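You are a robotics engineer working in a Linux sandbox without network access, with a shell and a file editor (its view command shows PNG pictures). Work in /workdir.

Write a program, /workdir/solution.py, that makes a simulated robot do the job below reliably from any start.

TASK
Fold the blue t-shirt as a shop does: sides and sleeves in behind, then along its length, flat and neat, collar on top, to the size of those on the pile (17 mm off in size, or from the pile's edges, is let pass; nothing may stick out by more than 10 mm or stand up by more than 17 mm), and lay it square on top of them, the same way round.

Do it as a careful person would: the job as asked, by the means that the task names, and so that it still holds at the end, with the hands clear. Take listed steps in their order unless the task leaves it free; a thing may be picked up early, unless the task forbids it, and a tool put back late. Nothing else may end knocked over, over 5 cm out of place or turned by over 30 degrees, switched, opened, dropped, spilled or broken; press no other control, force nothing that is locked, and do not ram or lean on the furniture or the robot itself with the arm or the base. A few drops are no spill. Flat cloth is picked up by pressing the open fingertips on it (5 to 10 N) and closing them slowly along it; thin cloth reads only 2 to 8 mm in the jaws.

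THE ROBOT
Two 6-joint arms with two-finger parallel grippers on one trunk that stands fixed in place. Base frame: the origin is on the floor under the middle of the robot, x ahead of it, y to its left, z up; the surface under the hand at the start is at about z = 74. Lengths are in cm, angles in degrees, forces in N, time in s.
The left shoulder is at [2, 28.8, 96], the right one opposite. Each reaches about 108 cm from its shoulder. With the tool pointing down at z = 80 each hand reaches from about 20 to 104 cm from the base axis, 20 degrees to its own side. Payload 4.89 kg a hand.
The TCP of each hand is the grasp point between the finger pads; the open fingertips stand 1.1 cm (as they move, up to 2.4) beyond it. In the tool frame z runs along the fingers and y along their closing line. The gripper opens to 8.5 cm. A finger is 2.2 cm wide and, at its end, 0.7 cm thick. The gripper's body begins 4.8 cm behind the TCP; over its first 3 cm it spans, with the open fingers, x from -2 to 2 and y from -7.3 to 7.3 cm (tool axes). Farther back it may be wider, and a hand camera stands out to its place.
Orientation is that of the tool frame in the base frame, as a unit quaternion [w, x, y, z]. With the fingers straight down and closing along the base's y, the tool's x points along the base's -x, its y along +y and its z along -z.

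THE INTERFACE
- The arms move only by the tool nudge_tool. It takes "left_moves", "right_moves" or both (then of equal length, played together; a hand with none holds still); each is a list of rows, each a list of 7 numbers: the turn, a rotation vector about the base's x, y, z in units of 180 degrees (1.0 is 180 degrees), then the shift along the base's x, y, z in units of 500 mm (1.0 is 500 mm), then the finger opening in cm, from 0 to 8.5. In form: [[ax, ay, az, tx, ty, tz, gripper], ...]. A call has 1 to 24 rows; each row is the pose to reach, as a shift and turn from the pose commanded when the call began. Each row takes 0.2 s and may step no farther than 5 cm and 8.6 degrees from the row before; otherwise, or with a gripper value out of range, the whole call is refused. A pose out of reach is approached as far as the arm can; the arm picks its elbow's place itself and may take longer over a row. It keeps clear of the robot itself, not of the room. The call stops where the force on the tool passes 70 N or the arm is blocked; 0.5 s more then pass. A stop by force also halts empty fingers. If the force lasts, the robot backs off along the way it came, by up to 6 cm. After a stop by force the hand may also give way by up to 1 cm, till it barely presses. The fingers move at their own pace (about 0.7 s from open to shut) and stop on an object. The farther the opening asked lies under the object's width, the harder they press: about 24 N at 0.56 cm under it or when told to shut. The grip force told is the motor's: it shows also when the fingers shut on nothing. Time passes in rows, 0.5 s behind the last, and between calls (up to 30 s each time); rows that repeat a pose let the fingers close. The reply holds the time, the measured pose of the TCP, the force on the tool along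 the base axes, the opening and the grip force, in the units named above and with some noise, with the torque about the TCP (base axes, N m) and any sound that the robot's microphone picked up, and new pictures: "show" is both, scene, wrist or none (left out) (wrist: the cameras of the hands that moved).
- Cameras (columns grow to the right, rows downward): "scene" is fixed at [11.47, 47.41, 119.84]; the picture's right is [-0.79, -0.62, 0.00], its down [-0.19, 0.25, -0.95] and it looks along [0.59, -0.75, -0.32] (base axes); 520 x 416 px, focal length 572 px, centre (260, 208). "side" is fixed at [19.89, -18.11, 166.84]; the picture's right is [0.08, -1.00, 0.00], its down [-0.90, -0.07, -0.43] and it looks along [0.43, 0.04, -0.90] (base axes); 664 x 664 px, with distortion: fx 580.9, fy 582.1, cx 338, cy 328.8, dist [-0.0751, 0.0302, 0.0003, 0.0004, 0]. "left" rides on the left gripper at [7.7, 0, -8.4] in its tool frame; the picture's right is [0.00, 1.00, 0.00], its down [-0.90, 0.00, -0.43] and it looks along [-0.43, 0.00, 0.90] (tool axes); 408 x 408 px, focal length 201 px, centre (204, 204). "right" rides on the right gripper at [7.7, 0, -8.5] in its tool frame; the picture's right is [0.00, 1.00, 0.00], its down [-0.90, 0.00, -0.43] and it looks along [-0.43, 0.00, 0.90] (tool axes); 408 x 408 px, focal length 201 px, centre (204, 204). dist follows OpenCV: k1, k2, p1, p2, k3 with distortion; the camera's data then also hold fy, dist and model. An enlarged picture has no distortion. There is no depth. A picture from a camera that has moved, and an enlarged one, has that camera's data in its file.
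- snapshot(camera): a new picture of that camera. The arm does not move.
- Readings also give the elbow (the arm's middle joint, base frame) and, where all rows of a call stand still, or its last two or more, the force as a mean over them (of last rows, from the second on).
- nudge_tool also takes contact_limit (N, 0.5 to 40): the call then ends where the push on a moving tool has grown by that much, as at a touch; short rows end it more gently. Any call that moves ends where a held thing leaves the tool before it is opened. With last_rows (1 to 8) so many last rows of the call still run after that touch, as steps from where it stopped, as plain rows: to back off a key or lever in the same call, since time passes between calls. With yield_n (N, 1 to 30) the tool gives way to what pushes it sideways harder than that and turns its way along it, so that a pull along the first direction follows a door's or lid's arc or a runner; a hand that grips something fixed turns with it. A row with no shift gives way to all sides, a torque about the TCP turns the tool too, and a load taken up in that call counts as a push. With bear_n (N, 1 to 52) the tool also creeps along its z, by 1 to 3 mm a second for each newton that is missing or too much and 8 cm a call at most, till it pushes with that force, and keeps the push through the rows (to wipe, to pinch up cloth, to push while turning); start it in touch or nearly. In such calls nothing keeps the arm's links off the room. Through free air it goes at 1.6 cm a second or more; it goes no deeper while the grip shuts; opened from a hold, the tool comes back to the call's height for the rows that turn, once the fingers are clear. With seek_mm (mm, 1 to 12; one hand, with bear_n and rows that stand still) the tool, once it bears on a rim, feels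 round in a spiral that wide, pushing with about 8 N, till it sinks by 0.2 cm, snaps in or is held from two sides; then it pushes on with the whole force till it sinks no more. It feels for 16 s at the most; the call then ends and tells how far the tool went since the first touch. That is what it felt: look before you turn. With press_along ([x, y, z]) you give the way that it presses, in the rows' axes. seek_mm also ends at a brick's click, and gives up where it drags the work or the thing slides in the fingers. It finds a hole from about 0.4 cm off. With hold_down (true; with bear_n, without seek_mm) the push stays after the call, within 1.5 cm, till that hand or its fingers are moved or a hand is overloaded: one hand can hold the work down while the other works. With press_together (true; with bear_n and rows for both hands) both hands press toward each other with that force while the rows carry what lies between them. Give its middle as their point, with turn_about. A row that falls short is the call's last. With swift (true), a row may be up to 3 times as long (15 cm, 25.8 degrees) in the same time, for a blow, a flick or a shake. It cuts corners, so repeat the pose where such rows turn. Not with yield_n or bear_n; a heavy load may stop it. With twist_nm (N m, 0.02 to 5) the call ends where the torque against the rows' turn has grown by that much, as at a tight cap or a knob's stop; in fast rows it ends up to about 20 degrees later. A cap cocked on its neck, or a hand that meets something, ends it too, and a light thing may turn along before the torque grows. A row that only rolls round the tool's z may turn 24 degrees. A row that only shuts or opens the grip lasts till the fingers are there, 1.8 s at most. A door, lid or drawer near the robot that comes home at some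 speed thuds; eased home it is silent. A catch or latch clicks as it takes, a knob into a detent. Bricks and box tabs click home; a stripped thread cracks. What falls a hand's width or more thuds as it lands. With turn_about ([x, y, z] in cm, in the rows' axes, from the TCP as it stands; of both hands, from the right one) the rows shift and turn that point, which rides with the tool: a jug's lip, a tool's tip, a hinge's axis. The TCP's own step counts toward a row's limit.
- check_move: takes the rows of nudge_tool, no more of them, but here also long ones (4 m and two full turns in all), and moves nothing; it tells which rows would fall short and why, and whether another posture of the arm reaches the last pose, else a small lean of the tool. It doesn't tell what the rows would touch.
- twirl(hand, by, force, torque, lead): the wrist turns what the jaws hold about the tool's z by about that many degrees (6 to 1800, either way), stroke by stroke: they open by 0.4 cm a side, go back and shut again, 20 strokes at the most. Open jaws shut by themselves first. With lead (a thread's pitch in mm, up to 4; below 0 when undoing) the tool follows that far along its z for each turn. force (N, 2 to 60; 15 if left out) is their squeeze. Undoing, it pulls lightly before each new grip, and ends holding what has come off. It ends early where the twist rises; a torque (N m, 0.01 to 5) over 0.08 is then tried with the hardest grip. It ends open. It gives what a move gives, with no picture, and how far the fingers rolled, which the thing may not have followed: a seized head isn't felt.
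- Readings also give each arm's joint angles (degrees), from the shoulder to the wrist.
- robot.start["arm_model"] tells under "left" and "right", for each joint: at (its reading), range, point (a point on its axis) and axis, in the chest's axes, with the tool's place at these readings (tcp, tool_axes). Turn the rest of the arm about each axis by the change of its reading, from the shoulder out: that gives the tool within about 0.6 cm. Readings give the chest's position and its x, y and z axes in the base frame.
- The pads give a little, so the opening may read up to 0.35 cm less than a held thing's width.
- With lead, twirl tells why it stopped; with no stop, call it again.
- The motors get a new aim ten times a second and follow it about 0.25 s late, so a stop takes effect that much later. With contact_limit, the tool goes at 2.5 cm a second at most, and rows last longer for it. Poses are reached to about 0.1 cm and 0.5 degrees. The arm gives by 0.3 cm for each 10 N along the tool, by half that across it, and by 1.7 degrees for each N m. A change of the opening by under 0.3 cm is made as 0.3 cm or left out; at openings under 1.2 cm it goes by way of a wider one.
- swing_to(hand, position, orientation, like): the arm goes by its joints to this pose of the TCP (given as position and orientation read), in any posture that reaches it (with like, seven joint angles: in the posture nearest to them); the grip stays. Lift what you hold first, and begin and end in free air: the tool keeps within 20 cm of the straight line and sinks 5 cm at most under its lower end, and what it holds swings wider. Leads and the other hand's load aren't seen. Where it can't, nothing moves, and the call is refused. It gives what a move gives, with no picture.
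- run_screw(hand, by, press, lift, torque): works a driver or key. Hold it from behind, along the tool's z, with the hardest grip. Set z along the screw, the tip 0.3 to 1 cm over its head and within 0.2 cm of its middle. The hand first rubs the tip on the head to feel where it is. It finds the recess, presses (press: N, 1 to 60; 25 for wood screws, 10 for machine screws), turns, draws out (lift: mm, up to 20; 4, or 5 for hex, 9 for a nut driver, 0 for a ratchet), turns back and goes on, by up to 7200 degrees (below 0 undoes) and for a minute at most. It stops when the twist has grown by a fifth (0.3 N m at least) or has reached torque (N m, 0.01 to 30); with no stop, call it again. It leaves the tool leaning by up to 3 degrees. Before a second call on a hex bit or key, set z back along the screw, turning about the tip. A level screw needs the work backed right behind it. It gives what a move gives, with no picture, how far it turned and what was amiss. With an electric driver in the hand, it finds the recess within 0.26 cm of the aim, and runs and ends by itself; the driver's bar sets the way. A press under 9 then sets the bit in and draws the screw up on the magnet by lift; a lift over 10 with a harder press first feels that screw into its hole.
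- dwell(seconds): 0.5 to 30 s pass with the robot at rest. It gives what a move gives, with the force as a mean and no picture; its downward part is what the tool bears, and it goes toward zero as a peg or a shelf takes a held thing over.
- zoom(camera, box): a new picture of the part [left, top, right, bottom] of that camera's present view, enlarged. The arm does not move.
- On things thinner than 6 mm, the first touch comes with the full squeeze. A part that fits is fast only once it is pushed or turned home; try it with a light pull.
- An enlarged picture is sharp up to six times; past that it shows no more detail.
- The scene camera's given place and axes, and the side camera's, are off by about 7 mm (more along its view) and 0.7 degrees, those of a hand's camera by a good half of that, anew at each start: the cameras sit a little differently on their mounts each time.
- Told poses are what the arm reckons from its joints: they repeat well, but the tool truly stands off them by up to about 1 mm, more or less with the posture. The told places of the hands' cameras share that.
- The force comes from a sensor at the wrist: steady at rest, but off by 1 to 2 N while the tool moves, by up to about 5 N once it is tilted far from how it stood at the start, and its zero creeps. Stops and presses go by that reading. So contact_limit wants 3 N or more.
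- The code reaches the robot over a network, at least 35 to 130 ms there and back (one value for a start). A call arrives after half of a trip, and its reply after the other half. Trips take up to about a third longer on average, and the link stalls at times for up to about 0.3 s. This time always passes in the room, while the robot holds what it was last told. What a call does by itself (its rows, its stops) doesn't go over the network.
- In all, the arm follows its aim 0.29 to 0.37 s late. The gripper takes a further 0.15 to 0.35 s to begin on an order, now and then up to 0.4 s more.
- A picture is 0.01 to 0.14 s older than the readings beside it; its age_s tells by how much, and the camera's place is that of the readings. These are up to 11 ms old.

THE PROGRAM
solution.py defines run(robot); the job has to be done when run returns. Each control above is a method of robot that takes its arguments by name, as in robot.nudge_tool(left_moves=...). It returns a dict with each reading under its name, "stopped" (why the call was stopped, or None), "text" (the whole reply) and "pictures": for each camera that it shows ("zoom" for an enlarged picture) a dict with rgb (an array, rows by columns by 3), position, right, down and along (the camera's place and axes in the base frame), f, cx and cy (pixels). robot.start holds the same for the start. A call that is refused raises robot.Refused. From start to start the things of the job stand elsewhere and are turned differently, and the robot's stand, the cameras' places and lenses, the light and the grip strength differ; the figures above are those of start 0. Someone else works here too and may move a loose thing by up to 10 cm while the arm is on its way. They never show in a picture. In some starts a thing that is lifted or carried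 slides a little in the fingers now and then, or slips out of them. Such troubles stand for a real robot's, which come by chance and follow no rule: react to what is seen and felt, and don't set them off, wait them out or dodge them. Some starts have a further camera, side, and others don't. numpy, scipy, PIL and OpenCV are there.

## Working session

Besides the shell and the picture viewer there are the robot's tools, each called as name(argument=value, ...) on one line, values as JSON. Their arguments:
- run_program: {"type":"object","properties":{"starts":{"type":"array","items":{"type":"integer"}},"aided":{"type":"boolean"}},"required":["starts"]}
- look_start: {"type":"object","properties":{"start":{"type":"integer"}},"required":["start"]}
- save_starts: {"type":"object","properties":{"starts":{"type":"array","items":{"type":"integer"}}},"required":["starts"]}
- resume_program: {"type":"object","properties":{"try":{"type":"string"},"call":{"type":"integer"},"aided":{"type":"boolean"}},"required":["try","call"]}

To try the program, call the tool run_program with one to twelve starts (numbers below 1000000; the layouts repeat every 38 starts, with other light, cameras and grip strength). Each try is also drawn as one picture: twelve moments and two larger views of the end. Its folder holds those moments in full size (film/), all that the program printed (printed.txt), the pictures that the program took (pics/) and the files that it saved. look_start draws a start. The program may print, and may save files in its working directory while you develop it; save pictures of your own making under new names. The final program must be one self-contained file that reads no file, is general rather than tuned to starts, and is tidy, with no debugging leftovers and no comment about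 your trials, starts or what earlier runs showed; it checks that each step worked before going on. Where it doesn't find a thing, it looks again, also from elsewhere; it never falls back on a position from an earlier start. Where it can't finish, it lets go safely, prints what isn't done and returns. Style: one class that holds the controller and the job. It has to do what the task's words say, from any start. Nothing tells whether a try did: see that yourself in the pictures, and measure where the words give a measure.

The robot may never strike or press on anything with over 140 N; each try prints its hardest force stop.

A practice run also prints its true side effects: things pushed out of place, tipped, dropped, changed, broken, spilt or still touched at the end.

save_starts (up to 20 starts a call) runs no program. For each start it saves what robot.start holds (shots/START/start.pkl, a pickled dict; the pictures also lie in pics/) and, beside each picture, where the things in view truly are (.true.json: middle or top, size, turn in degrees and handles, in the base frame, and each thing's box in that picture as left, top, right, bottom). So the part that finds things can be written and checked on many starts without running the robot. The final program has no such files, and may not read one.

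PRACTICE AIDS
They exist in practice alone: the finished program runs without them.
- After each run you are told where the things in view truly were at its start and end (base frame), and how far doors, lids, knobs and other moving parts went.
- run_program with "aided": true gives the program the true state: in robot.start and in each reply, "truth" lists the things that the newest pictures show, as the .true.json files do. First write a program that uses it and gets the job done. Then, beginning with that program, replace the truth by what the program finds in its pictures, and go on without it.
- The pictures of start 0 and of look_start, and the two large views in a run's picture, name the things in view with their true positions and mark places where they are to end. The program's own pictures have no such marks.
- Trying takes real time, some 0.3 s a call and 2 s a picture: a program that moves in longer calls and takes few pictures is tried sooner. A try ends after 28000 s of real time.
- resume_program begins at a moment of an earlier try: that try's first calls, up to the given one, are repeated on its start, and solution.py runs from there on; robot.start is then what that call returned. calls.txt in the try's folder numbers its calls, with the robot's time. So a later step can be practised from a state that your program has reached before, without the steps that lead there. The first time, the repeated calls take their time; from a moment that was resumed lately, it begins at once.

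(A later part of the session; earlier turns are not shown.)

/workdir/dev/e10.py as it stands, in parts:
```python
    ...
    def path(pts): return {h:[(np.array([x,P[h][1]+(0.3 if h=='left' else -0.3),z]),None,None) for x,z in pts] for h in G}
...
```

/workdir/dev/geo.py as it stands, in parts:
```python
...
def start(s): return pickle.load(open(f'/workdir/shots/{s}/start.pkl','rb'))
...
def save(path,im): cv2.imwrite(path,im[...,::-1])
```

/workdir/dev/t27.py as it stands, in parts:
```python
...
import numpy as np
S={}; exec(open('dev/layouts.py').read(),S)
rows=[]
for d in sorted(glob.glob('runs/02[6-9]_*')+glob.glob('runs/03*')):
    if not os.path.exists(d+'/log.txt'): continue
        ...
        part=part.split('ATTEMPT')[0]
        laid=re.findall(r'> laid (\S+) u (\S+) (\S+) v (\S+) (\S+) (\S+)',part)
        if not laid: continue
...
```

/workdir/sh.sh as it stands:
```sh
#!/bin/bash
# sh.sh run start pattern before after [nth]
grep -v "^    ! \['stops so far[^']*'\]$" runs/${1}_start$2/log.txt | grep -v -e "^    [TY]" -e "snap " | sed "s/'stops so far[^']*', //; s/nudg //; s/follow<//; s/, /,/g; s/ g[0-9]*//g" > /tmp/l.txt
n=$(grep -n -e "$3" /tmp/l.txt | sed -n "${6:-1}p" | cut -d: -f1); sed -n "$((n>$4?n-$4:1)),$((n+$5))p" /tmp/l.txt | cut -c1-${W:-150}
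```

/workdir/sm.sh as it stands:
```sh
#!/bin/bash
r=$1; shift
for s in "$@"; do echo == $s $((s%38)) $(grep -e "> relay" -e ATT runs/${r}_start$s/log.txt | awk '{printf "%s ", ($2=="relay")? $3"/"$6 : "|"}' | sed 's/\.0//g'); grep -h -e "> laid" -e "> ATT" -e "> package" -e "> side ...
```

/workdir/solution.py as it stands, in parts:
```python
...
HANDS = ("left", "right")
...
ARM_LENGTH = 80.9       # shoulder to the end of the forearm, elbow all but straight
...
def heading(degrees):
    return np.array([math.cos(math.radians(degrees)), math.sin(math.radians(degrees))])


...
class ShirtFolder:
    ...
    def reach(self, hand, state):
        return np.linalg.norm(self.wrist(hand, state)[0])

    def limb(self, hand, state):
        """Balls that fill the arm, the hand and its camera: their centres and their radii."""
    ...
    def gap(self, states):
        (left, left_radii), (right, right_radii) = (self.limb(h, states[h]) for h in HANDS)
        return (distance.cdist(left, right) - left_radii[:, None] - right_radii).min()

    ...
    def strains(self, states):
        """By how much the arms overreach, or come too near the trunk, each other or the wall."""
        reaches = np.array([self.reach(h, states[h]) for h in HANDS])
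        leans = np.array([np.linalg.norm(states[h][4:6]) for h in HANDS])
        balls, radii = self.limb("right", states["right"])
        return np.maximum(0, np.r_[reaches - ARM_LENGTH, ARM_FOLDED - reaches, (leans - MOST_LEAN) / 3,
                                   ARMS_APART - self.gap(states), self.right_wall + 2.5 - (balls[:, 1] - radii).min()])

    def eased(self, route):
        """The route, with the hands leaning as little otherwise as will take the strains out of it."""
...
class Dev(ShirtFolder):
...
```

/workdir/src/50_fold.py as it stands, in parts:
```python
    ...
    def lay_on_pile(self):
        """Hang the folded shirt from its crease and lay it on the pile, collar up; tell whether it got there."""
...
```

run_program(starts=[249,243,229,232,233,235,238,239,240,241,244,248], aided=true)

```text
start 249: the program ran to its end; ended at 490 s after 192 calls; force stops 0; side effects: none; picture: runs/028_start249/film.png
truly, at the start (base frame, cm): blue t-shirt middle [65.0, -35.5, 76.6], its own corners (two of the hem, then the upper outer ends) [[66.9, -35.5, 74.1], [61.6, -31.4, 74.1], [58.2, -28.8, 74.5], [73.8, -39.9, 74.1]], the middle of its top edge [60.7, -24.8, 74.1], 24% lying open; worn drive wheel middle [50.5, 0.0, 74.8], turned -90.0 degrees; new drive wheel middle [54.5, 7.0, 74.8], turned -90.0 degrees; scrap tray middle [67.5, 4.0, 75.1], turned -94.0 degrees; folded yellow t-shirt middle [58.1, -71.7, 77.1], turned -114.0 degrees; folded grey t-shirt middle [59.0, -71.3, 75.0], turned -117.0 degrees
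truly, at the end (base frame, cm): blue t-shirt middle [58.4, -25.9, 74.4], its own corners (two of the hem, then the upper outer ends) [[80.9, -10.2, 74.8], [80.2, -41.7, 75.0], [44.7, -40.2, 75.6], [46.8, -10.9, 75.7]], the middle of its top edge [38.6, -25.9, 74.2], 93% lying open; new drive wheel middle [54.5, 7.0, 74.8], turned -90.0 degrees; worn drive wheel middle [50.5, 0.0, 74.8], turned -90.0 degrees; scrap tray middle [67.5, 4.0, 75.1], turned -94.0 degrees
Not done: given up.

start 243: the program ran to its end; ended at 595 s after 242 calls; force stops 0; side effects: none; picture: runs/028_start243/film.png
truly, at the start (base frame, cm): blue t-shirt middle [46.3, -2.2, 76.6], its own corners (two of the hem, then the upper outer ends) [[47.7, -3.5, 74.1], [46.8, 3.2, 74.1], [46.2, 7.3, 74.5], [49.5, -11.5, 74.1]], the middle of its top edge [50.8, 8.4, 74.1], 24% lying open; scrap tray middle [47.5, 44.0, 75.1], turned -94.0 degrees; folded yellow t-shirt middle [37.2, -33.1, 77.1], turned -69.0 degrees; folded grey t-shirt middle [38.0, -32.2, 75.0], turned -72.0 degrees; extruder leaflet middle [67.9, 60.0, 87.3], turned -90.0 degrees; new drive wheel middle [34.5, 47.0, 74.8], turned -90.0 degrees; worn drive wheel middle [30.5, 40.0, 74.8], turned -90.0 degrees
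truly, at the end (base frame, cm): blue t-shirt middle [36.6, -33.2, 79.3], its own corners (two of the hem, then the upper outer ends) [[42.1, -23.6, 78.3], [44.4, -34.7, 78.5], [40.5, -27.4, 79.7], [41.3, -37.4, 79.7]], the middle of its top edge [48.4, -28.6, 77.7], 30% lying open; folded yellow t-shirt middle [37.2, -33.1, 77.1], turned -69.0 degrees; folded grey t-shirt middle [38.0, -32.2, 75.0], turned -72.0 degrees
The shirt lies folded on the pile.

start 229: the program ran to its end; ended at 226 s after 89 calls; force stops 0; side effects: none; picture: runs/028_start229/film.png
truly, at the start (base frame, cm): blue t-shirt middle [58.3, 5.5, 76.6], its own corners (two of the hem, then the upper outer ends) [[60.2, 5.4, 74.1], [55.2, 9.8, 74.1], [52.0, 12.6, 74.5], [66.8, 0.5, 74.1]], the middle of its top edge [54.7, 16.4, 74.1], 24% lying open; folded yellow t-shirt middle [45.3, -35.0, 77.1], turned -62.0 degrees; scrap tray middle [52.5, 44.0, 75.1], turned -94.0 degrees; folded grey t-shirt middle [45.9, -34.6, 75.0], turned -65.0 degrees; extruder leaflet middle [72.9, 60.0, 87.3], turned -90.0 degrees; worn drive wheel middle [35.5, 40.0, 74.8], turned -90.0 degrees; new drive wheel middle [39.5, 47.0, 74.8], turned -90.0 degrees
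truly, at the end (base frame, cm): blue t-shirt middle [44.2, -35.8, 79.3], its own corners (two of the hem, then the upper outer ends) [[48.0, -23.1, 79.3], [51.7, -34.3, 78.4], [46.5, -35.3, 79.5], [49.5, -39.6, 79.8]], the middle of its top edge [54.7, -28.9, 78.3], 29% lying open; folded yellow t-shirt middle [45.3, -35.0, 77.1], turned -62.0 degrees; folded grey t-shirt middle [45.9, -34.6, 75.0], turned -65.0 degrees
The shirt lies folded on the pile.

start 232: the program ran to its end; ended at 282 s after 110 calls; force stops 0; side effects: none; picture: runs/028_start232/film.png
truly, at the start (base frame, cm): blue t-shirt middle [62.0, -0.9, 76.6], its own corners (two of the hem, then the upper outer ends) [[63.6, -2.1, 74.1], [61.9, 4.4, 74.1], [60.8, 8.5, 74.5], [66.3, -9.8, 74.1]], the middle of its top edge [65.2, 10.1, 74.1], 24% lying open; folded yellow t-shirt middle [68.4, -33.5, 77.1], turned -67.0 degrees; folded grey t-shirt middle [69.2, -32.7, 75.0], turned -70.0 degrees; worn drive wheel middle [45.5, 35.0, 74.8], turned -90.0 degrees; scrap tray middle [62.5, 39.0, 75.1], turned -94.0 degrees; new drive wheel middle [49.5, 42.0, 74.8], turned -90.0 degrees
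truly, at the end (base frame, cm): blue t-shirt middle [67.9, -33.8, 79.3], its own corners (two of the hem, then the upper outer ends) [[73.5, -24.1, 78.5], [75.0, -33.2, 78.9], [72.1, -29.9, 80.3], [70.5, -34.6, 79.6]], the middle of its top edge [78.3, -29.1, 78.3], 29% lying open; folded yellow t-shirt middle [68.4, -33.5, 77.1], turned -67.0 degrees; folded grey t-shirt middle [69.2, -32.7, 75.0], turned -70.0 degrees
The shirt lies folded on the pile.

start 233: the program ran to its end; ended at 228 s after 98 calls; force stops 0; side effects: none; picture: runs/028_start233/film.png
truly, at the start (base frame, cm): blue t-shirt middle [65.4, 5.4, 76.6], its own corners (two of the hem, then the upper outer ends) [[67.3, 5.0, 74.1], [63.1, 10.2, 74.1], [60.4, 13.5, 74.5], [73.0, -0.9, 74.1]], the middle of its top edge [63.8, 16.8, 74.1], 24% lying open; folded yellow t-shirt middle [56.5, -28.9, 77.1], turned -57.0 degrees; folded grey t-shirt middle [57.0, -28.3, 75.0], turned -60.0 degrees; worn drive wheel middle [45.5, 40.0, 74.8], turned -90.0 degrees; scrap tray middle [62.5, 44.0, 75.1], turned -94.0 degrees; new drive wheel middle [49.5, 47.0, 74.8], turned -90.0 degrees
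truly, at the end (base frame, cm): blue t-shirt middle [55.8, -29.6, 79.3], its own corners (two of the hem, then the upper outer ends) [[60.0, -18.4, 78.6], [63.9, -27.5, 78.8], [60.8, -28.0, 79.7], [62.1, -32.5, 79.1]], the middle of its top edge [66.2, -24.3, 78.3], 28% lying open; folded yellow t-shirt middle [56.5, -28.9, 77.1], turned -57.0 degrees; folded grey t-shirt middle [57.0, -28.3, 75.0], turned -60.0 degrees
The shirt lies folded on the pile.

start 235: the program ran to its end; ended at 215 s after 88 calls; force stops 0; side effects: none; picture: runs/028_start235/film.png
truly, at the start (base frame, cm): blue t-shirt middle [60.7, 3.8, 76.6], its own corners (two of the hem, then the upper outer ends) [[62.2, 2.6, 74.1], [60.9, 9.2, 74.1], [60.1, 13.3, 74.5], [64.5, -5.3, 74.1]], the middle of its top edge [64.6, 14.7, 74.1], 24% lying open; folded yellow t-shirt middle [59.3, -25.7, 77.1], turned -93.0 degrees; scrap tray middle [57.5, 44.0, 75.1], turned -94.0 degrees; folded grey t-shirt middle [60.3, -25.7, 75.0], turned -95.0 degrees; worn drive wheel middle [40.5, 40.0, 74.8], turned -90.0 degrees; new drive wheel middle [44.5, 47.0, 74.8], turned -90.0 degrees; extruder leaflet middle [77.9, 60.0, 87.3], turned -90.0 degrees
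truly, at the end (base frame, cm): blue t-shirt middle [57.9, -26.2, 79.3], its own corners (two of the hem, then the upper outer ends) [[67.8, -21.8, 78.7], [66.1, -30.0, 78.8], [63.9, -24.4, 79.3], [59.9, -32.6, 79.0]], the middle of its top edge [69.8, -27.0, 78.3], 27% lying open; folded yellow t-shirt middle [59.3, -25.7, 77.1], turned -93.0 degrees; folded grey t-shirt middle [60.3, -25.7, 75.0], turned -95.0 degrees
The shirt lies folded on the pile.

start 238: the program ran to its end; ended at 263 s after 110 calls; force stops 0; side effects: none; picture: runs/028_start238/film.png
truly, at the start (base frame, cm): blue t-shirt middle [72.5, -12.1, 76.6], its own corners (two of the hem, then the upper outer ends) [[74.2, -13.0, 74.1], [71.3, -6.9, 74.1], [69.5, -3.1, 74.5], [78.4, -20.1, 74.1]], the middle of its top edge [73.5, -0.7, 74.1], 24% lying open; folded yellow t-shirt middle [68.7, -34.6, 77.1], turned -77.0 degrees; folded grey t-shirt middle [69.7, -33.3, 75.0], turned -79.0 degrees; worn drive wheel middle [50.5, 30.0, 74.8], turned -90.0 degrees; new drive wheel middle [54.5, 37.0, 74.8], turned -90.0 degrees; scrap tray middle [67.5, 34.0, 75.1], turned -94.0 degrees
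truly, at the end (base frame, cm): blue t-shirt middle [67.6, -34.8, 79.3], its own corners (two of the hem, then the upper outer ends) [[74.1, -28.1, 78.6], [75.7, -37.1, 79.3], [72.2, -30.5, 80.3], [71.6, -38.9, 79.6]], the middle of its top edge [79.2, -31.1, 78.3], 29% lying open; folded yellow t-shirt middle [68.7, -34.6, 77.1], turned -77.0 degrees; folded grey t-shirt middle [69.7, -33.3, 75.0], turned -79.0 degrees; worn drive wheel middle [50.5, 30.0, 74.8], turned -90.0 degrees
The shirt lies folded on the pile.

start 239: the program ran to its end; ended at 282 s after 110 calls; force stops 0; side effects: none; picture: runs/028_start239/film.png
truly, at the start (base frame, cm): blue t-shirt middle [54.3, -4.7, 76.6], its own corners (two of the hem, then the upper outer ends) [[56.1, -5.3, 74.1], [52.4, 0.3, 74.1], [50.1, 3.8, 74.5], [61.2, -11.7, 74.1]], the middle of its top edge [53.7, 6.8, 74.1], 24% lying open; scrap tray middle [52.5, 34.0, 75.1], turned -94.0 degrees; folded yellow t-shirt middle [48.8, -45.7, 77.1], turned -75.0 degrees; worn drive wheel middle [35.5, 30.0, 74.8], turned -90.0 degrees; folded grey t-shirt middle [49.8, -44.5, 75.0], turned -78.0 degrees; new drive wheel middle [39.5, 37.0, 74.8], turned -90.0 degrees
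truly, at the end (base frame, cm): blue t-shirt middle [47.1, -46.0, 79.4], its own corners (two of the hem, then the upper outer ends) [[53.7, -40.1, 78.5], [55.1, -46.4, 78.9], [49.2, -39.2, 80.0], [51.5, -50.5, 79.2]], the middle of its top edge [59.1, -42.9, 78.3], 27% lying open; folded yellow t-shirt middle [48.8, -45.7, 77.1], turned -75.0 degrees; folded grey t-shirt middle [49.8, -44.5, 75.0], turned -78.0 degrees; worn drive wheel middle [35.5, 30.0, 74.8], turned -90.0 degrees; scrap tray middle [52.5, 34.0, 75.1], turned -94.0 degrees
The shirt lies folded on the pile.

start 240: the program ran to its end; ended at 279 s after 112 calls; force stops 0; side effects: none; picture: runs/028_start240/film.png
truly, at the start (base frame, cm): blue t-shirt middle [55.1, 1.4, 76.6], its own corners (two of the hem, then the upper outer ends) [[57.0, 1.0, 74.1], [52.9, 6.2, 74.1], [50.2, 9.5, 74.5], [62.6, -5.0, 74.1]], the middle of its top edge [53.6, 12.8, 74.1], 24% lying open; scrap tray middle [52.5, 39.0, 75.1], turned -94.0 degrees; folded yellow t-shirt middle [52.2, -37.1, 77.1], turned -56.0 degrees; folded grey t-shirt middle [52.6, -36.5, 75.0], turned -59.0 degrees; extruder leaflet middle [72.9, 55.0, 87.3], turned -90.0 degrees
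truly, at the end (base frame, cm): blue t-shirt middle [51.3, -37.6, 79.3], its own corners (two of the hem, then the upper outer ends) [[55.2, -28.3, 78.6], [60.3, -37.0, 78.4], [53.4, -30.5, 80.0], [57.2, -40.5, 79.0]], the middle of its top edge [61.9, -30.5, 78.1], 29% lying open; folded yellow t-shirt middle [52.2, -37.1, 77.1], turned -56.0 degrees; folded grey t-shirt middle [52.6, -36.5, 75.0], turned -59.0 degrees
The shirt lies folded on the pile.

start 241: the program ran to its end; ended at 280 s after 110 calls; force stops 0; side effects: none; picture: runs/028_start241/film.png
truly, at the start (base frame, cm): blue t-shirt middle [57.0, 1.3, 76.6], its own corners (two of the hem, then the upper outer ends) [[58.7, 0.5, 74.1], [55.5, 6.4, 74.1], [53.4, 10.1, 74.5], [63.4, -6.3, 74.1]], the middle of its top edge [57.3, 12.8, 74.1], 24% lying open; folded yellow t-shirt middle [67.6, -42.6, 77.1], turned -59.0 degrees; scrap tray middle [62.5, 39.0, 75.1], turned -94.0 degrees; folded grey t-shirt middle [68.1, -42.1, 75.0], turned -62.0 degrees; worn drive wheel middle [45.5, 35.0, 74.8], turned -90.0 degrees; new drive wheel middle [49.5, 42.0, 74.8], turned -90.0 degrees; extruder leaflet middle [82.9, 55.0, 87.3], turned -90.0 degrees
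truly, at the end (base frame, cm): blue t-shirt middle [66.7, -43.7, 79.3], its own corners (two of the hem, then the upper outer ends) [[71.1, -34.0, 78.5], [74.5, -44.0, 78.5], [72.4, -38.9, 79.5], [71.2, -46.4, 79.4]], the middle of its top edge [77.6, -38.1, 78.3], 30% lying open; folded yellow t-shirt middle [67.6, -42.6, 77.1], turned -59.0 degrees; folded grey t-shirt middle [68.1, -42.1, 75.0], turned -62.0 degrees
The shirt lies folded on the pile.

start 244: the program ran to its end; ended at 263 s after 109 calls; force stops 0; side effects: none; picture: runs/028_start244/film.png
truly, at the start (base frame, cm): blue t-shirt middle [39.0, -0.3, 76.6], its own corners (two of the hem, then the upper outer ends) [[40.4, -1.6, 74.1], [39.6, 5.1, 74.1], [39.0, 9.2, 74.5], [42.1, -9.6, 74.1]], the middle of its top edge [43.6, 10.3, 74.1], 24% lying open; folded yellow t-shirt middle [53.5, -40.9, 77.1], turned -118.0 degrees; folded grey t-shirt middle [54.4, -40.5, 75.0], turned -121.0 degrees; scrap tray middle [47.5, 39.0, 75.1], turned -94.0 degrees; worn drive wheel middle [30.5, 35.0, 74.8], turned -90.0 degrees; new drive wheel middle [34.5, 42.0, 74.8], turned -90.0 degrees; extruder leaflet middle [67.9, 55.0, 87.3], turned -90.0 degrees
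truly, at the end (base frame, cm): blue t-shirt middle [52.6, -40.5, 79.2], its own corners (two of the hem, then the upper outer ends) [[63.3, -40.1, 78.3], [57.1, -49.5, 78.6], [58.7, -38.8, 79.4], [54.2, -47.3, 79.3]], the middle of its top edge [64.0, -46.2, 78.1], 30% lying open; folded yellow t-shirt middle [53.5, -40.9, 77.1], turned -118.0 degrees; folded grey t-shirt middle [54.4, -40.5, 75.0], turned -121.0 degrees
The shirt lies folded on the pile.

start 248: the program ran to its end; ended at 276 s after 110 calls; force stops 0; side effects: none; picture: runs/028_start248/film.png
truly, at the start (base frame, cm): blue t-shirt middle [55.6, -7.6, 76.6], its own corners (two of the hem, then the upper outer ends) [[57.2, -8.7, 74.1], [55.3, -2.3, 74.1], [54.0, 1.7, 74.5], [60.2, -16.4, 74.1]], the middle of its top edge [58.4, 3.5, 74.1], 24% lying open; folded yellow t-shirt middle [47.4, -38.4, 77.1], turned -101.0 degrees; folded grey t-shirt middle [48.4, -38.6, 75.0], turned -103.0 degrees; scrap tray middle [52.5, 39.0, 75.1], turned -94.0 degrees; extruder leaflet middle [72.8, 55.0, 87.3], turned -90.0 degrees; new drive wheel middle [39.5, 42.0, 74.8], turned -90.0 degrees; worn drive wheel middle [35.5, 35.0, 74.8], turned -90.0 degrees
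truly, at the end (base frame, cm): blue t-shirt middle [46.2, -38.3, 79.3], its own corners (two of the hem, then the upper outer ends) [[55.9, -35.2, 78.3], [51.1, -44.9, 79.0], [53.2, -34.2, 80.1], [48.0, -43.5, 79.4]], the middle of its top edge [58.9, -39.5, 78.3], 29% lying open; folded yellow t-shirt middle [47.4, -38.4, 77.1], turned -101.0 degrees; folded grey t-shirt middle [48.4, -38.6, 75.0], turned -103.0 degrees
The shirt lies folded on the pile.
```

```bash
cd /workdir; E=3 ./sm.sh 028 249 243 229 232 233 235 238 239 240 241 244 248; N=2 C=8 python dev/fin.py 028 240 243 229 232 233 235 238 239 240 241 244 248
```

```text
== 249 21 38/-90 42/0 40/0 42/0 | 42/0 40/0 42/0 | 42/0 40/0 42/0 |
side False 15.69 15.84 15.9 17.67 20.0 31.33 31.37 31.37 39.4 39.82
ATTEMPT 1.0 the sides and sleeves are not folded in neatly 219.1
side False 15.74 15.7 15.75 17.45 19.47 31.39 31.32 31.64 36.52 39.85
ATTEMPT 2.0 the sides and sleeves are not folded in neatly 356.4
side False 15.82 15.55 15.38 17.07 19.01 31.34 31.23 31.14 35.36 38.29
ATTEMPT 3.0 the sides and sleeves are not folded in neatly 489.6
['left hand out of reach, approached as far as the arm can: row 4 (row 4: joint 3 at its end (1 is at the shoulder); short by 1.2 cm and 0.0 deg
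['left hand out of reach, approached as far as the arm can: row 5 (row 5: joint 3 at its end (1 is at the shoulder); short by 1.2 cm and 0.0 deg
['the left forearm leant on something, up to 38 N', 'hardest press of base, trunk or arm so far: 34 N']
== 243 15 38/90 42/0 40/0 42/0 | 38/90 42/0 38/90 38/90 38/90 40/0 42/0 |
package True 38.23 7.06 180.5 21.7 17.51
laid 0.11 u -0.45 1.41 v 0.82 -0.43 -4.5 True
ATTEMPT 1.0 the shirt does not lie square on the pile 258.2
package True 38.51 6.62 182.0 21.4 17.52
laid 0.03 u -0.3 1.33 v 0.07 1.23 -2.5 True
== 229 1 38/90 42/0 |
package True 41.27 6.12 181.0 22.11 16.93
laid -0.36 u 0.34 0.44 v -0.56 0.94 -1.0 True
== 232 4 38/90 42/0 40/0 42/0 |
package True 46.44 6.36 182.5 21.47 17.05
laid -0.86 u -0.44 0.37 v -0.09 0.21 0.5 True
== 233 5 38/90 42/0 |
package True 45.83 12.31 180.0 21.56 17.36
laid -0.39 u 0.05 -0.02 v 0.04 0.91 -1.0 True
== 235 7 38/90 42/0 |
package True 40.04 10.73 181.5 21.31 17.17
laid -0.27 u 0.11 -0.98 v 0.12 -1.03 -2.5 True
== 238 10 38/90 42/0 40/0 42/0 |
package True 51.11 3.17 179.0 21.6 16.97
laid -0.68 u -0.38 0.1 v -0.49 0.62 2.0 True
== 239 11 38/90 42/0 40/0 42/0 |
package True 41.9 0.01 179.0 20.99 15.41
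laid -0.05 u 0.42 -0.02 v -1.25 -0.11 0.5 True
== 240 12 38/90 42/0 40/0 42/0 |
package True 42.85 5.33 179.0 21.88 16.96
laid -0.2 u -0.02 1.1 v -0.08 -0.16 3.5 True
== 241 13 38/90 42/0 40/0 42/0 |
package True 51.51 -2.02 184.0 21.86 17.04
laid -0.39 u 0.18 0.3 v 0.53 0.58 -1.0 True
== 244 16 38/90 42/0 40/0 42/0 |
package True 38.83 0.79 179.5 22.42 17.95
laid -0.61 u 0.05 0.69 v 0.49 -0.07 -0.5 True
== 248 20 38/90 42/0 40/0 42/0 |
package True 43.07 -0.09 183.5 22.32 17.34
laid -0.43 u 0.3 0.77 v 0.64 -0.0 1.5 True
```

View /workdir/out/a.png

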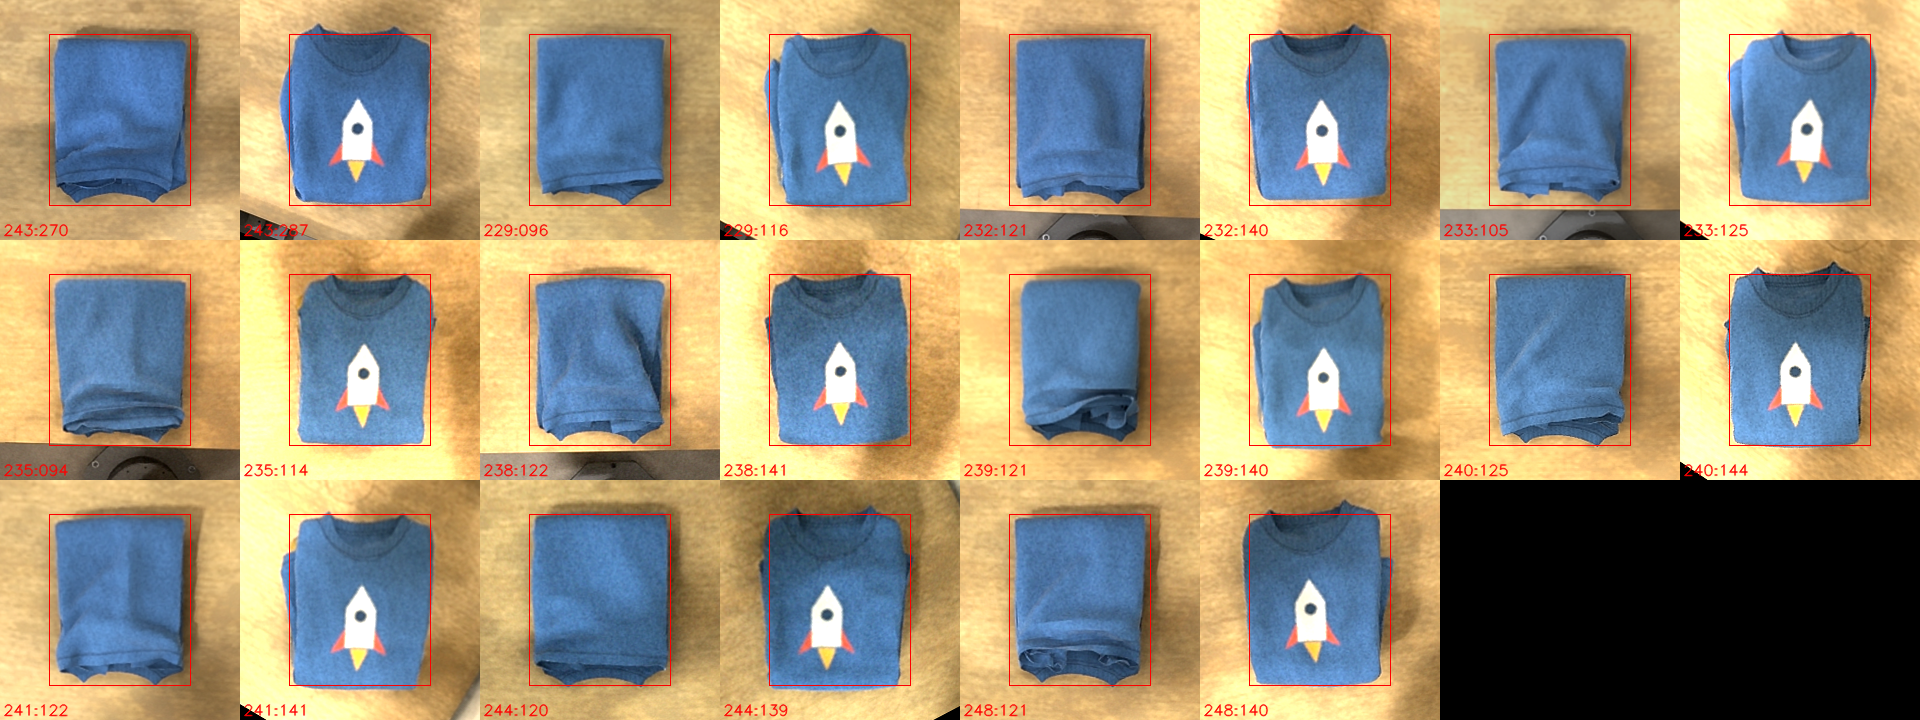

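```bash
cd /workdir && W=170 ./sh.sh 027 205 "> laid" 11 3 1; echo;  W=170 ./sh.sh 027 205 "> laid" 9 0 3; echo; W=170 ./sh.sh 028 243 "> laid" 9 0 1;  W=170 ./sh.sh 028 243 "> laid" 9 0 3; grep -h "> pile" runs/027_start205/log.txt runs/028_start243/log.txt
```

```text
  > package True [37.11,5.96] 183.0 21.15 16.35
[69] travel t=164 |l [37.2,5.1,108.4] F1 w2.0 |r [39.5,-33.4,103.5] F1 w8.52
[71] travel t=168 |l [37.3,34.8,108.5] F1 w2.0 |r [39.6,5.8,104.5] F1 w8.52
[73] travel t=172 |l [45.2,12.7,86.6] F1 w3.83 |r [46.4,0.1,86.6] F0 w3.8
[74]lide t=174 |l [45.3,12.6,77.7] F1 w3.83 |r [46.3,0.2,77.7] F1 w3.8
[75] pinch<lay_on_pile t=176 |l [45.3,12.6,77.3] F7 w0.85 |r [46.3,0.2,77.3] F6 w0.68
[76]lide t=182 |l [46.2,-22.5,103.1] F2 w0.81 |r [51.3,-34.6,103.1] F3 w0.6
[77]lide t=186 |l [27.8,-30.3,82.6] F2 w0.72 |r [32.8,-42.4,82.5] F2 w0.6
[78] lay_on_pile t=187 |l [27.7,-30.4,82.4] F1 w3.04 |r [32.8,-42.5,82.3] F1 w3.0
[79]lide t=190 |l [33.1,-28.0,93.2] F1 w3.04 |r [38.3,-40.2,93.4] F1 w3.0
[80] travel t=194 |l [37.1,5.0,108.5] F1 w3.04 |r [38.7,-33.4,109.5] F2 w8.48
  > laid -0.11 u 0.52 -0.71 v -1.19 0.1 5.5 True
[82]lide t=200 |r [41.7,-30.4,85.8] F1 w2.96
[83]lide t=205 |r [27.2,-32.1,81.6] F7 w3.08
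[84]lide t=210 |r [43.6,-35.7,85.5] F0 w2.96

[204] travel t=527 |l [37.5,35.9,108.6] F0 w2.0 |r [39.8,6.8,104.5] F0 w8.52
[206] travel t=530 |l [46.6,13.7,86.6] F0 w3.8 |r [46.3,0.7,86.6] F1 w3.76
[207]lide t=532 |l [46.6,13.8,77.6] F1 w3.8 |r [46.4,0.8,77.6] F1 w3.8
[208] pinch<lay_on_pile t=535 |l [46.6,13.7,77.3] F7 w0.92 |r [46.4,0.8,77.2] F7 w0.68
[209]lide t=541 |l [46.0,-22.3,103.0] F3 w0.85 |r [51.3,-34.7,102.9] F2 w0.68
[210]lide t=545 |l [27.8,-30.2,82.5] F2 w0.85 |r [33.1,-42.7,82.5] F2 w0.64
[211] lay_on_pile t=546 |l [27.6,-30.2,82.3] F1 w3.0 |r [33.1,-42.7,82.4] F1 w3.04
[212]lide t=548 |l [33.2,-27.8,93.4] F1 w3.04 |r [38.6,-40.2,93.4] F1 w3.04
[213] travel t=552 |l [37.2,5.0,108.4] F0 w3.04 |r [38.7,-33.5,109.4] F1 w8.52
  > laid 0.61 u 1.56 -1.91 v -0.6 -0.08 4.5 True

[93] travel t=209 |l [38.2,36.1,108.5] F1 w2.05 |r [40.6,6.9,104.5] F0 w8.51
[95] travel t=213 |l [47.2,13.9,86.6] F1 w3.81 |r [47.5,0.3,86.7] F1 w3.78
[96]lide t=215 |l [47.2,14.0,77.7] F1 w3.81 |r [47.5,0.4,77.6] F1 w3.78
[97] pinch<lay_on_pile t=218 |l [47.3,14.0,77.3] F6 w0.61 |r [47.5,0.4,77.2] F8 w0.58
[98]lide t=223 |l [46.1,-21.8,103.6] F2 w0.58 |r [51.7,-34.8,103.7] F2 w0.58
[99]lide t=226 |l [28.6,-29.2,82.5] F3 w0.51 |r [34.0,-42.3,82.5] F2 w0.58
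[100] lay_on_pile t=228 |l [28.4,-29.3,82.4] F1 w3.04 |r [34.0,-42.3,82.4] F1 w3.04
[101]lide t=230 |l [34.0,-27.0,93.4] F1 w3.04 |r [39.5,-40.0,93.4] F1 w3.04
[102] travel t=234 |l [37.0,5.0,108.5] F1 w3.04 |r [38.6,-33.3,109.4] F1 w8.51
  > laid -0.07 u -0.73 1.23 v 0.98 -0.38 -5.0 True
[226] travel t=548 |l [38.4,35.6,108.4] F1 w2.05 |r [40.6,6.6,104.4] F1 w8.48
[228] travel t=552 |l [47.6,13.7,86.7] F1 w3.68 |r [47.6,0.1,86.6] F1 w3.81
[229]lide t=553 |l [47.5,13.7,77.7] F1 w3.68 |r [47.6,0.0,77.7] F1 w3.81
[230] pinch<lay_on_pile t=555 |l [47.5,13.7,77.3] F7 w0.51 |r [47.7,0.0,77.4] F7 w0.61
[231]lide t=561 |l [45.8,-21.7,103.4] F3 w0.48 |r [51.1,-34.8,103.5] F2 w0.58
[232]lide t=564 |l [28.4,-28.8,82.5] F2 w0.45 |r [33.7,-42.0,82.4] F2 w0.58
[233] lay_on_pile t=566 |l [28.2,-28.8,82.4] F1 w3.04 |r [33.6,-42.1,82.4] F1 w3.04
[234]lide t=567 |l [33.9,-26.5,93.4] F0 w3.04 |r [39.1,-39.6,93.5] F2 w3.04
[235] travel t=571 |l [37.0,5.0,108.4] F1 w3.04 |r [38.6,-33.3,109.4] F1 w8.51
  > laid 0.28 u -0.63 1.58 v 0.13 1.21 -3.0 True
  > pile [-0.09, -0.36] 1.5 22.52 18.6 78.23 [-0.21, 0.09, -0.1] 0.43
  > pile [-0.16, -0.21] 1.5 22.68 18.7 78.25 [-0.02, 0.15, 0.0] 0.67
```

```bash
cd /workdir && W=230 ./sh.sh 028 249 "out of reach" 4 22 1; grep '!' runs/028_start249/log.txt | grep -i -e leant -e press | cut -c1-200 | sort | uniq -c | head
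```

```text
[67] travel t=171 |l [50.0,5.0,108.4] F0 w2.05 |r [57.3,-25.4,117.5] F1 w8.51
  > open 0.67 [80.85,-25.73] -178.52 1394.55
[69] travel t=176 |l [77.8,-38.4,84.4] F2 w3.34 |r [46.2,-45.3,85.8] F1 w3.53
[70]lide t=178 |l [77.7,-38.2,80.9] F2 w3.34 |r [46.2,-45.3,81.4] F1 w3.53
    ! ['left hand out of reach,approached as far as the arm can: row 4 (row 4: joint 3 at its end (1 is at the shoulder); short by 1.2 cm and 0.0 degrees)']
[71] let_go t=180 |l [77.6,-38.1,80.9] F2 w4.37 |r [46.3,-45.3,81.4] F1 w4.52
[72]lide t=183 |l [77.9,-38.4,90.3] F2 w4.37 |r [46.2,-45.3,90.4] F1 w4.52
[73] travel t=187 |l [50.0,5.0,108.5] F0 w4.37 |r [59.7,-24.7,117.5] F1 w8.51
[75] travel t=191 |l [78.0,-37.9,84.6] F1 w3.46 |r [46.2,-44.8,85.9] F0 w3.53
[76]lide t=194 |l [77.9,-37.7,80.8] F2 w3.46 |r [46.3,-44.9,80.2] F1 w3.53
    ! ['left hand out of reach,approached as far as the arm can: row 5 (row 5: joint 3 at its end (1 is at the shoulder); short by 1.2 cm and 0.0 degrees)','the left forearm leant on something,up to 30 N']
[77] let_go t=196 |l [77.9,-37.7,80.4] F2 w4.45 |r [46.2,-44.8,80.2] F1 w4.52
    ! ['the left forearm leant on something,up to 38 N','hardest press of base,trunk or arm so far: 34 N']
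[78]lide t=199 |l [78.1,-37.9,89.7] F2 w4.45 |r [46.3,-44.9,89.2] F2 w4.52
    ! ['the left forearm leant on something,up to 21 N','hardest press of base,trunk or arm so far: 34 N']
[79] travel t=203 |l [50.0,5.1,108.5] F1 w4.45 |r [59.8,-24.7,117.5] F1 w8.51
    ! ['hardest press of base,trunk or arm so far: 34 N']
[81] travel t=209 |l [78.0,-37.6,84.8] F2 w3.57 |r [46.1,-44.4,85.9] F1 w3.53
    ! ['hardest press of base,trunk or arm so far: 34 N']
[82]lide t=211 |l [78.1,-37.6,81.0] F3 w3.57 |r [46.1,-44.4,79.9] F1 w3.53
    ! ['left hand out of reach,approached as far as the arm can: row 6 (row 6: joint 3 at its end (1 is at the shoulder); short by 0.7 cm and 0.0 degrees)','the left forearm leant on something,up to 102 N','hardest press of base,t
[83] let_go t=212 |l [78.1,-37.6,80.8] F2 w4.56 |r [46.1,-44.3,79.9] F1 w4.52
    ! ['the left forearm leant on something,up to 25 N','hardest press of base,trunk or arm so far: 63 N','stops so far: 1']
[84]lide t=216 |l [78.3,-37.8,90.5] F1 w4.56 |r [46.1,-44.3,88.8] F1 w4.52
    ! ['hardest press of base,trunk or arm so far: 63 N','stops so far: 1']
[85] travel t=219 |l [50.0,5.1,108.4] F1 w4.56 |r [59.7,-24.7,117.5] F1 w8.51
    ! ['hardest press of base,trunk or arm so far: 63 N','stops so far: 1']
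      2     ! ['hardest press of base, trunk or arm so far: 34 N']
      1     ! ['hardest press of base, trunk or arm so far: 63 N', 'stops so far: 1', "stopped in row 5 (left hand): the force on the tool changed by as much as was asked; the commanded pose now lies on the r
      1     ! ['hardest press of base, trunk or arm so far: 63 N', 'stops so far: 1', "stopped in row 5 (right hand): the force on the tool changed by as much as was asked; the commanded pose now lies on the 
      1     ! ['hardest press of base, trunk or arm so far: 63 N', 'stops so far: 1', "stopped in row 6 (right hand): the force on the tool changed by as much as was asked; the commanded pose now lies on the 
     37     ! ['hardest press of base, trunk or arm so far: 63 N', 'stops so far: 1']
      1     ! ['hardest press of base, trunk or arm so far: 63 N', 'stops so far: 2', "stopped in row 4 (right hand): the force on the tool changed by as much as was asked; the commanded pose now lies on the 
      2     ! ['hardest press of base, trunk or arm so far: 63 N', 'stops so far: 2', "stopped in row 5 (right hand): the force on the tool changed by as much as was asked; the commanded pose now lies on the 
     32     ! ['hardest press of base, trunk or arm so far: 63 N', 'stops so far: 2']
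      4     ! ['hardest press of base, trunk or arm so far: 63 N', 'stops so far: 3']
      2     ! ['hardest press of base, trunk or arm so far: 63 N', 'stops so far: 4']
```

```bash
cd /workdir && ls runs/028_start249/film; grep -n "forearm" runs/028_start249/log.txt | cut -c1-420 | head -8; python - <<'E'
from PIL import Image
import glob
fs=sorted(glob.glob('runs/028_start249/film/*'))[4:12]
ims=[Image.open(f).convert('RGB').crop((70,0,570,400)).resize((400,320)) for f in fs]
o=Image.new('RGB',(1600,640))
for k,i in enumerate(ims): o.paste(i,(400*(k%4),320*(k//4)))
o.save('out/a.png')
E
```

```text
00_0s.png
01_26s.png
02_44s.png
03_70s.png
04_104s.png
05_132s.png
06_160s.png
07_209s.png
08_265s.png
09_333s.png
10_398s.png
11_490s.png
104:    ! ['left hand out of reach, approached as far as the arm can: row 5 (row 5: joint 3 at its end (1 is at the shoulder); short by 1.2 cm and 0.0 degrees)', 'the left forearm leant on something, up to 30 N']
106:    ! ['the left forearm leant on something, up to 38 N', 'hardest press of base, trunk or arm so far: 34 N']
108:    ! ['the left forearm leant on something, up to 21 N', 'hardest press of base, trunk or arm so far: 34 N']
116:    ! ['left hand out of reach, approached as far as the arm can: row 6 (row 6: joint 3 at its end (1 is at the shoulder); short by 0.7 cm and 0.0 degrees)', 'the left forearm leant on something, up to 102 N', 'hardest press of base, trunk or arm so far: 63 N', 'stops so far: 1', 'stopped in row 7 (left hand): the arm was blocked (forearm on something outside); the commanded pose is now the measured one']
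118:    ! ['the left forearm leant on something, up to 25 N', 'hardest press of base, trunk or arm so far: 63 N', 'stops so far: 1']
218:    ! ['left hand out of reach, approached as far as the arm can: row 5 (row 5: joint 3 at its end (1 is at the shoulder); short by 1.2 cm and 0.0 degrees)', 'the left forearm leant on something, up to 40 N', 'hardest press of base, trunk or arm so far: 63 N', 'stops so far: 1']
220:    ! ['the left forearm leant on something, up to 34 N', 'hardest press of base, trunk or arm so far: 63 N', 'stops so far: 1']
222:    ! ['the left forearm leant on something, up to 22 N', 'hardest press of base, trunk or arm so far: 63 N', 'stops so far: 1']
```

View /workdir/out/a.png

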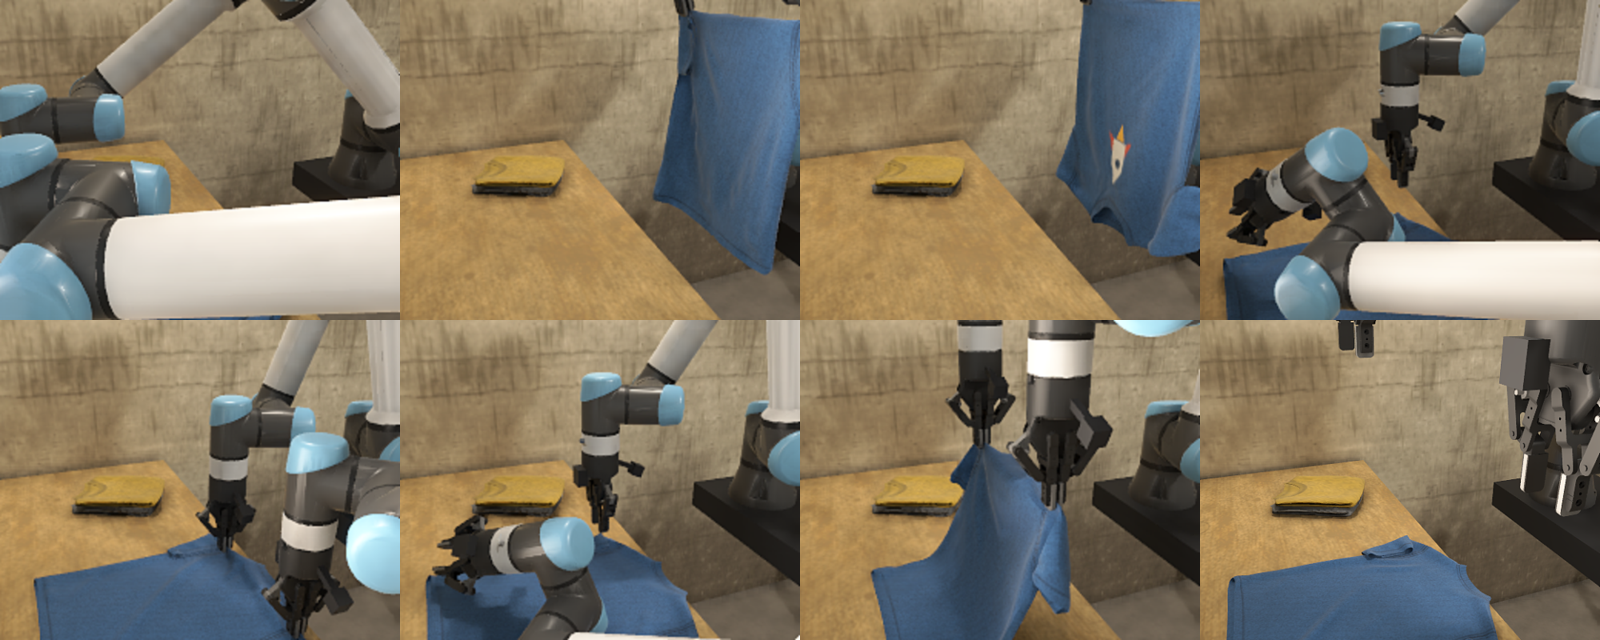

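```bash
cd /workdir && cat > dev/t28.py <<'E'
import sys,os,time; sys.path[:0]=['/workdir','/workdir/dev']; os.chdir('/tmp')
import numpy as np, solution as S
from solution import *
from geo import start
class Rb: start=start(21)
f=S.Dev(Rb); print(f.shoulder)
for lean in range(0,70,6):
    d=80
    while f.reach('left',np.r_[f.shoulder['left'][:2]+d*heading(-42),74.4,0,lean*heading(-42),0])<ARM_LENGTH: d+=.1
    st=np.r_[f.shoulder['left'][:2]+d*heading(-42),74.4,-42,lean*heading(-42),0]
    b,r=f.limb('left',st); z=(b[:,2]-r).reshape(20,-1).min(0)
    print(lean,round(d,1),z.round(1))
f.right_wall=-100
for name,P in (('normal',{'left':(79,-40),'right':(47,-47)}),('swap',{'right':(79,-40),'left':(47,-47)}),('swap2',{'right':(79,-40),'left':(47,-44)})):
  for up in (0,1):
    st={h:np.r_[P[h],74.4,0,0,0,0] for h in HANDS}
    if up: 
        st['left'][:3]+=(0,12,10); st['right'][:3]+=(0,4.5,4.5)
    print(name,up,f.strains(st).round(1),round(f.gap(st),1)); e=f.eased([st])[0]; print('   ',e['left'][4:6].round(),e['right'][4:6].round(),round(f.gap(e),1))
E
python dev/t28.py
```

```text
{'left': array([ 5.99, 42.  , 96.01]), 'right': array([  5.99, -42.  ,  96.01])}
0 91.8 [91.  98.8 97.3 97.1 97.1 82.1 80.7 82.9]
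6 94.6 [91.  98.2 96.1 95.9 95.7 82.  80.7 82. ]
12 97.2 [91.  97.5 94.6 94.4 94.  81.8 80.5 81. ]
18 99.7 [91.  96.6 92.9 92.7 92.1 81.5 80.3 79.9]
24 101.9 [91.  95.5 90.9 90.7 89.9 81.  80.  78.7]
30 103.9 [91.  94.4 88.7 88.5 87.5 80.5 79.6 77.4]
36 105.5 [91.  93.1 86.3 86.1 85.  79.8 79.1 76.1]
42 106.8 [91.  91.8 83.8 83.6 82.2 79.1 78.5 74.7]
48 107.7 [90.8 90.3 81.  80.8 79.4 78.2 77.9 73.3]
54 108.3 [89.3 88.8 78.2 78.  76.4 77.2 77.2 71.9]
60 108.3 [87.8 87.3 75.3 75.1 73.4 76.2 76.4 70.5]
66 108.0 [86.2 85.7 72.3 72.1 70.3 75.1 75.7 69.1]
normal 0 [18.2  0.   0.   0.   0.   0.   0.   0. ] 18.5
    [ 37. -45.] [0. 0.] 17.9
normal 1 [10.6  0.   0.   0.   0.   0.   0.   0. ] 21.5
    [ 17. -16.] [0. 0.] 20.9
swap 0 [6.3 0.  0.  0.  0.  0.  0.  0. ] 3.3
    [  6. -13.] [0. 0.] 7.7
swap 1 [0. 0. 0. 0. 0. 0. 0. 0.] 3.8
    [0. 0.] [0. 0.] 3.8
swap2 0 [3.6 0.  0.  0.  0.  0.  0.  0. ] 4.2
    [ 3. -7.] [0. 0.] 6.8
swap2 1 [0. 0. 0. 0. 0. 0. 0. 0.] 6.1
    [0. 0.] [0. 0.] 6.1
```

```bash
cd /workdir && python - <<'E'
import sys,os; sys.path[:0]=['/workdir','/workdir/dev']; os.chdir('/tmp')
import numpy as np, solution as S, collections
from geo import start
D=collections.defaultdict(list)
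for n in range(40):
    class Rb: start=start(n)
    f=S.Dev(Rb); D[tuple(np.round(f.shoulder['left']))].append(n)
for k,v in D.items(): print(k,v)
E
```

```text
(np.float64(6.0), np.float64(42.0), np.float64(96.0)) [0, 1, 2, 3, 4, 5, 6, 7, 8, 9, 10, 11, 12, 13, 14, 15, 16, 17, 18, 19, 20, 21, 22, 23, 24, 25, 26, 27, 28, 29, 30, 31, 32, 33, 34, 35, 36, 37, 38, 39]
```

```bash
cd /workdir && cat > dev/t29.py <<'E'
import sys,re,glob,os; os.chdir('/workdir')
import numpy as np
S={}; exec(open('dev/layouts.py').read(),S)
rows=[]
for d in sorted(glob.glob('runs/02[6-9]_*')+glob.glob('runs/03*')):
    if not os.path.exists(d+'/log.txt'): continue
    s=int(d.split('start')[1]); L=S['LAY'][s%38]; T=open(d+'/log.txt').read(); run=int(d[5:8])
    for k,part in enumerate(T.split('> package')[1:]):
        pk=part.split('\n')[0].replace('[','').replace(']','').replace(',','').split()
        part=part.split('ATTEMPT')[0]
        laid=re.findall(r'> laid (\S+) u (\S+) (\S+) v (\S+) (\S+) (\S+)',part)
        w=re.findall(r'pinch<lay_on_pile.*? w(\S+) .*? w(\S+) ',part)
        if not laid or not w: continue
        a=np.array(laid[0],float); b=np.array(laid[min(1,len(laid)-1)],float); w=np.array(w[-1],float)
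        way=np.radians(L['yaw']+90); x=L['pile'][0]-8.8*np.cos(way)+7*np.sin(way)
        lean=np.clip(2*(x-6-39),-28,5); comp=0.075*max(0,-8-lean)*(run>=28)
        rows.append((lean,s%38,s,float(pk[-2]),*w,(a[2]-a[1])/2-comp,(b[2]-b[1])/2-comp,b[1]+b[2],(b[4]-b[3])/2,b[3]+b[4],b[5],L['yaw']+90,float(pk[-1])))
R=np.array(sorted(rows))
if len(sys.argv)>1:
  for r in R: print('%4.0f %2d %3d %.1f  %.2f %.2f | %5.2f %5.2f %5.2f %5.2f %5.2f %4.1f'%tuple(r[:12]))
def reg(name,y,cols):
    A=np.c_[np.ones(len(y)),np.array(list(cols.values())).T]; c=np.linalg.lstsq(A,y,rcond=None)[0]; res=y-A@c
    se=np.sqrt(np.diag(np.linalg.inv(A.T@A)))*res.std()
    print(name,'mean %.2f sd %.2f -> %.2f'%(y.mean(),y.std(),res.std()),*['%s %.3f(%.3f)'%t for t in zip(['1',*cols],c,se)])
jaw=R[:,4:6].mean(1)-.6
reg('du',R[:,7],dict(back=np.maximum(0,-R[:,0]),jaw=jaw,L=R[:,3]-21.7))
reg('dL',R[:,8],dict(back=np.maximum(0,-R[:,0]),jaw=jaw,L=R[:,3]-21.7))
reg('dv',R[:,9],dict(way=R[:,12],dj=R[:,4]-R[:,5]))
reg('dW',R[:,10],dict(W=R[:,13]-17.3))
reg('rot',R[:,11],dict(way=R[:,12],dj=R[:,4]-R[:,5]))
print(len(R))
E
python dev/t29.py 1 | awk 'NR<=16 || /mean/'
```

```text
 -28  6 196 22.3  0.56 0.75 | -0.48 -0.48  1.05 -0.05  0.49  0.5
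 -27 15 205 21.1  0.85 0.68 | -0.61 -1.15  0.53  0.81 -1.24  3.5
 -27 15 205 21.4  0.92 0.68 | -1.73 -1.84  0.11  0.29 -0.83  2.5
 -27 15 243 21.4  0.51 0.61 | -0.32 -0.61  1.03  0.58  1.30 -2.5
 -27 15 243 21.7  0.61 0.58 | -0.45 -0.50  0.96 -0.62  0.39 -4.5
 -22  8 198 21.0  0.56 0.68 | -0.64 -0.48 -0.31 -0.42  0.05 -3.5
 -19 17 169 22.3  0.72 0.75 | -0.17 -0.42  0.25 -0.23  0.53  4.5
 -19 17 207 21.5  0.78 0.59 | -0.18 -0.34  0.78 -0.32  0.54 -1.5
 -19 17 207 21.6  0.52 0.55 |  0.43  0.26  1.00 -0.38  0.61  0.5
 -15 19 171 21.3  0.72 0.67 |  0.17  0.48  0.74  0.03  0.12  0.0
 -15 19 171 21.7  0.67 0.64 |  0.07  0.08  0.71  0.78 -0.71  1.5
 -15 19 209 22.0  0.59 0.63 |  0.15 -0.11  0.96 -0.72 -0.43 -5.5
 -15 20 248 22.3  0.65 0.65 |  0.09 -0.30  1.07 -0.32  0.64  1.5
 -15 32 184 21.8  0.65 0.72 |  0.48  0.31  1.30 -0.07 -0.03 -3.5
 -15 32 184 21.9  0.68 0.72 |  0.24  0.39  0.84 -0.07 -0.09 -2.5
  -8  1 229 22.1  0.61 0.65 |  0.04  0.02  0.78  0.75  0.38 -1.0
du mean -0.10 sd 0.47 -> 0.38 1 0.161(0.085) back -0.021(0.006) jaw -2.142(0.955) L 0.113(0.137)
dL mean 0.44 sd 0.61 -> 0.44 1 0.362(0.100) back 0.026(0.007) jaw -3.140(1.124) L 0.625(0.162)
dv mean -0.01 sd 0.42 -> 0.39 1 -0.027(0.062) way 0.007(0.003) dj 0.890(0.718)
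dW mean 0.33 sd 0.80 -> 0.62 1 0.300(0.094) W 0.685(0.128)
rot mean -0.24 sd 2.44 -> 2.28 1 -0.047(0.366) way -0.006(0.017) dj 10.704(4.222)
```

```bash
cd /workdir && sed -i 's/H=16;/H=float(os.environ.get("H",16));/' dev/fin.py && H=13.5 N=1 C=4 python dev/fin.py 028 405 243 229 232 233 235 238 239 240 241 244 248
```

```text
(no output)
```

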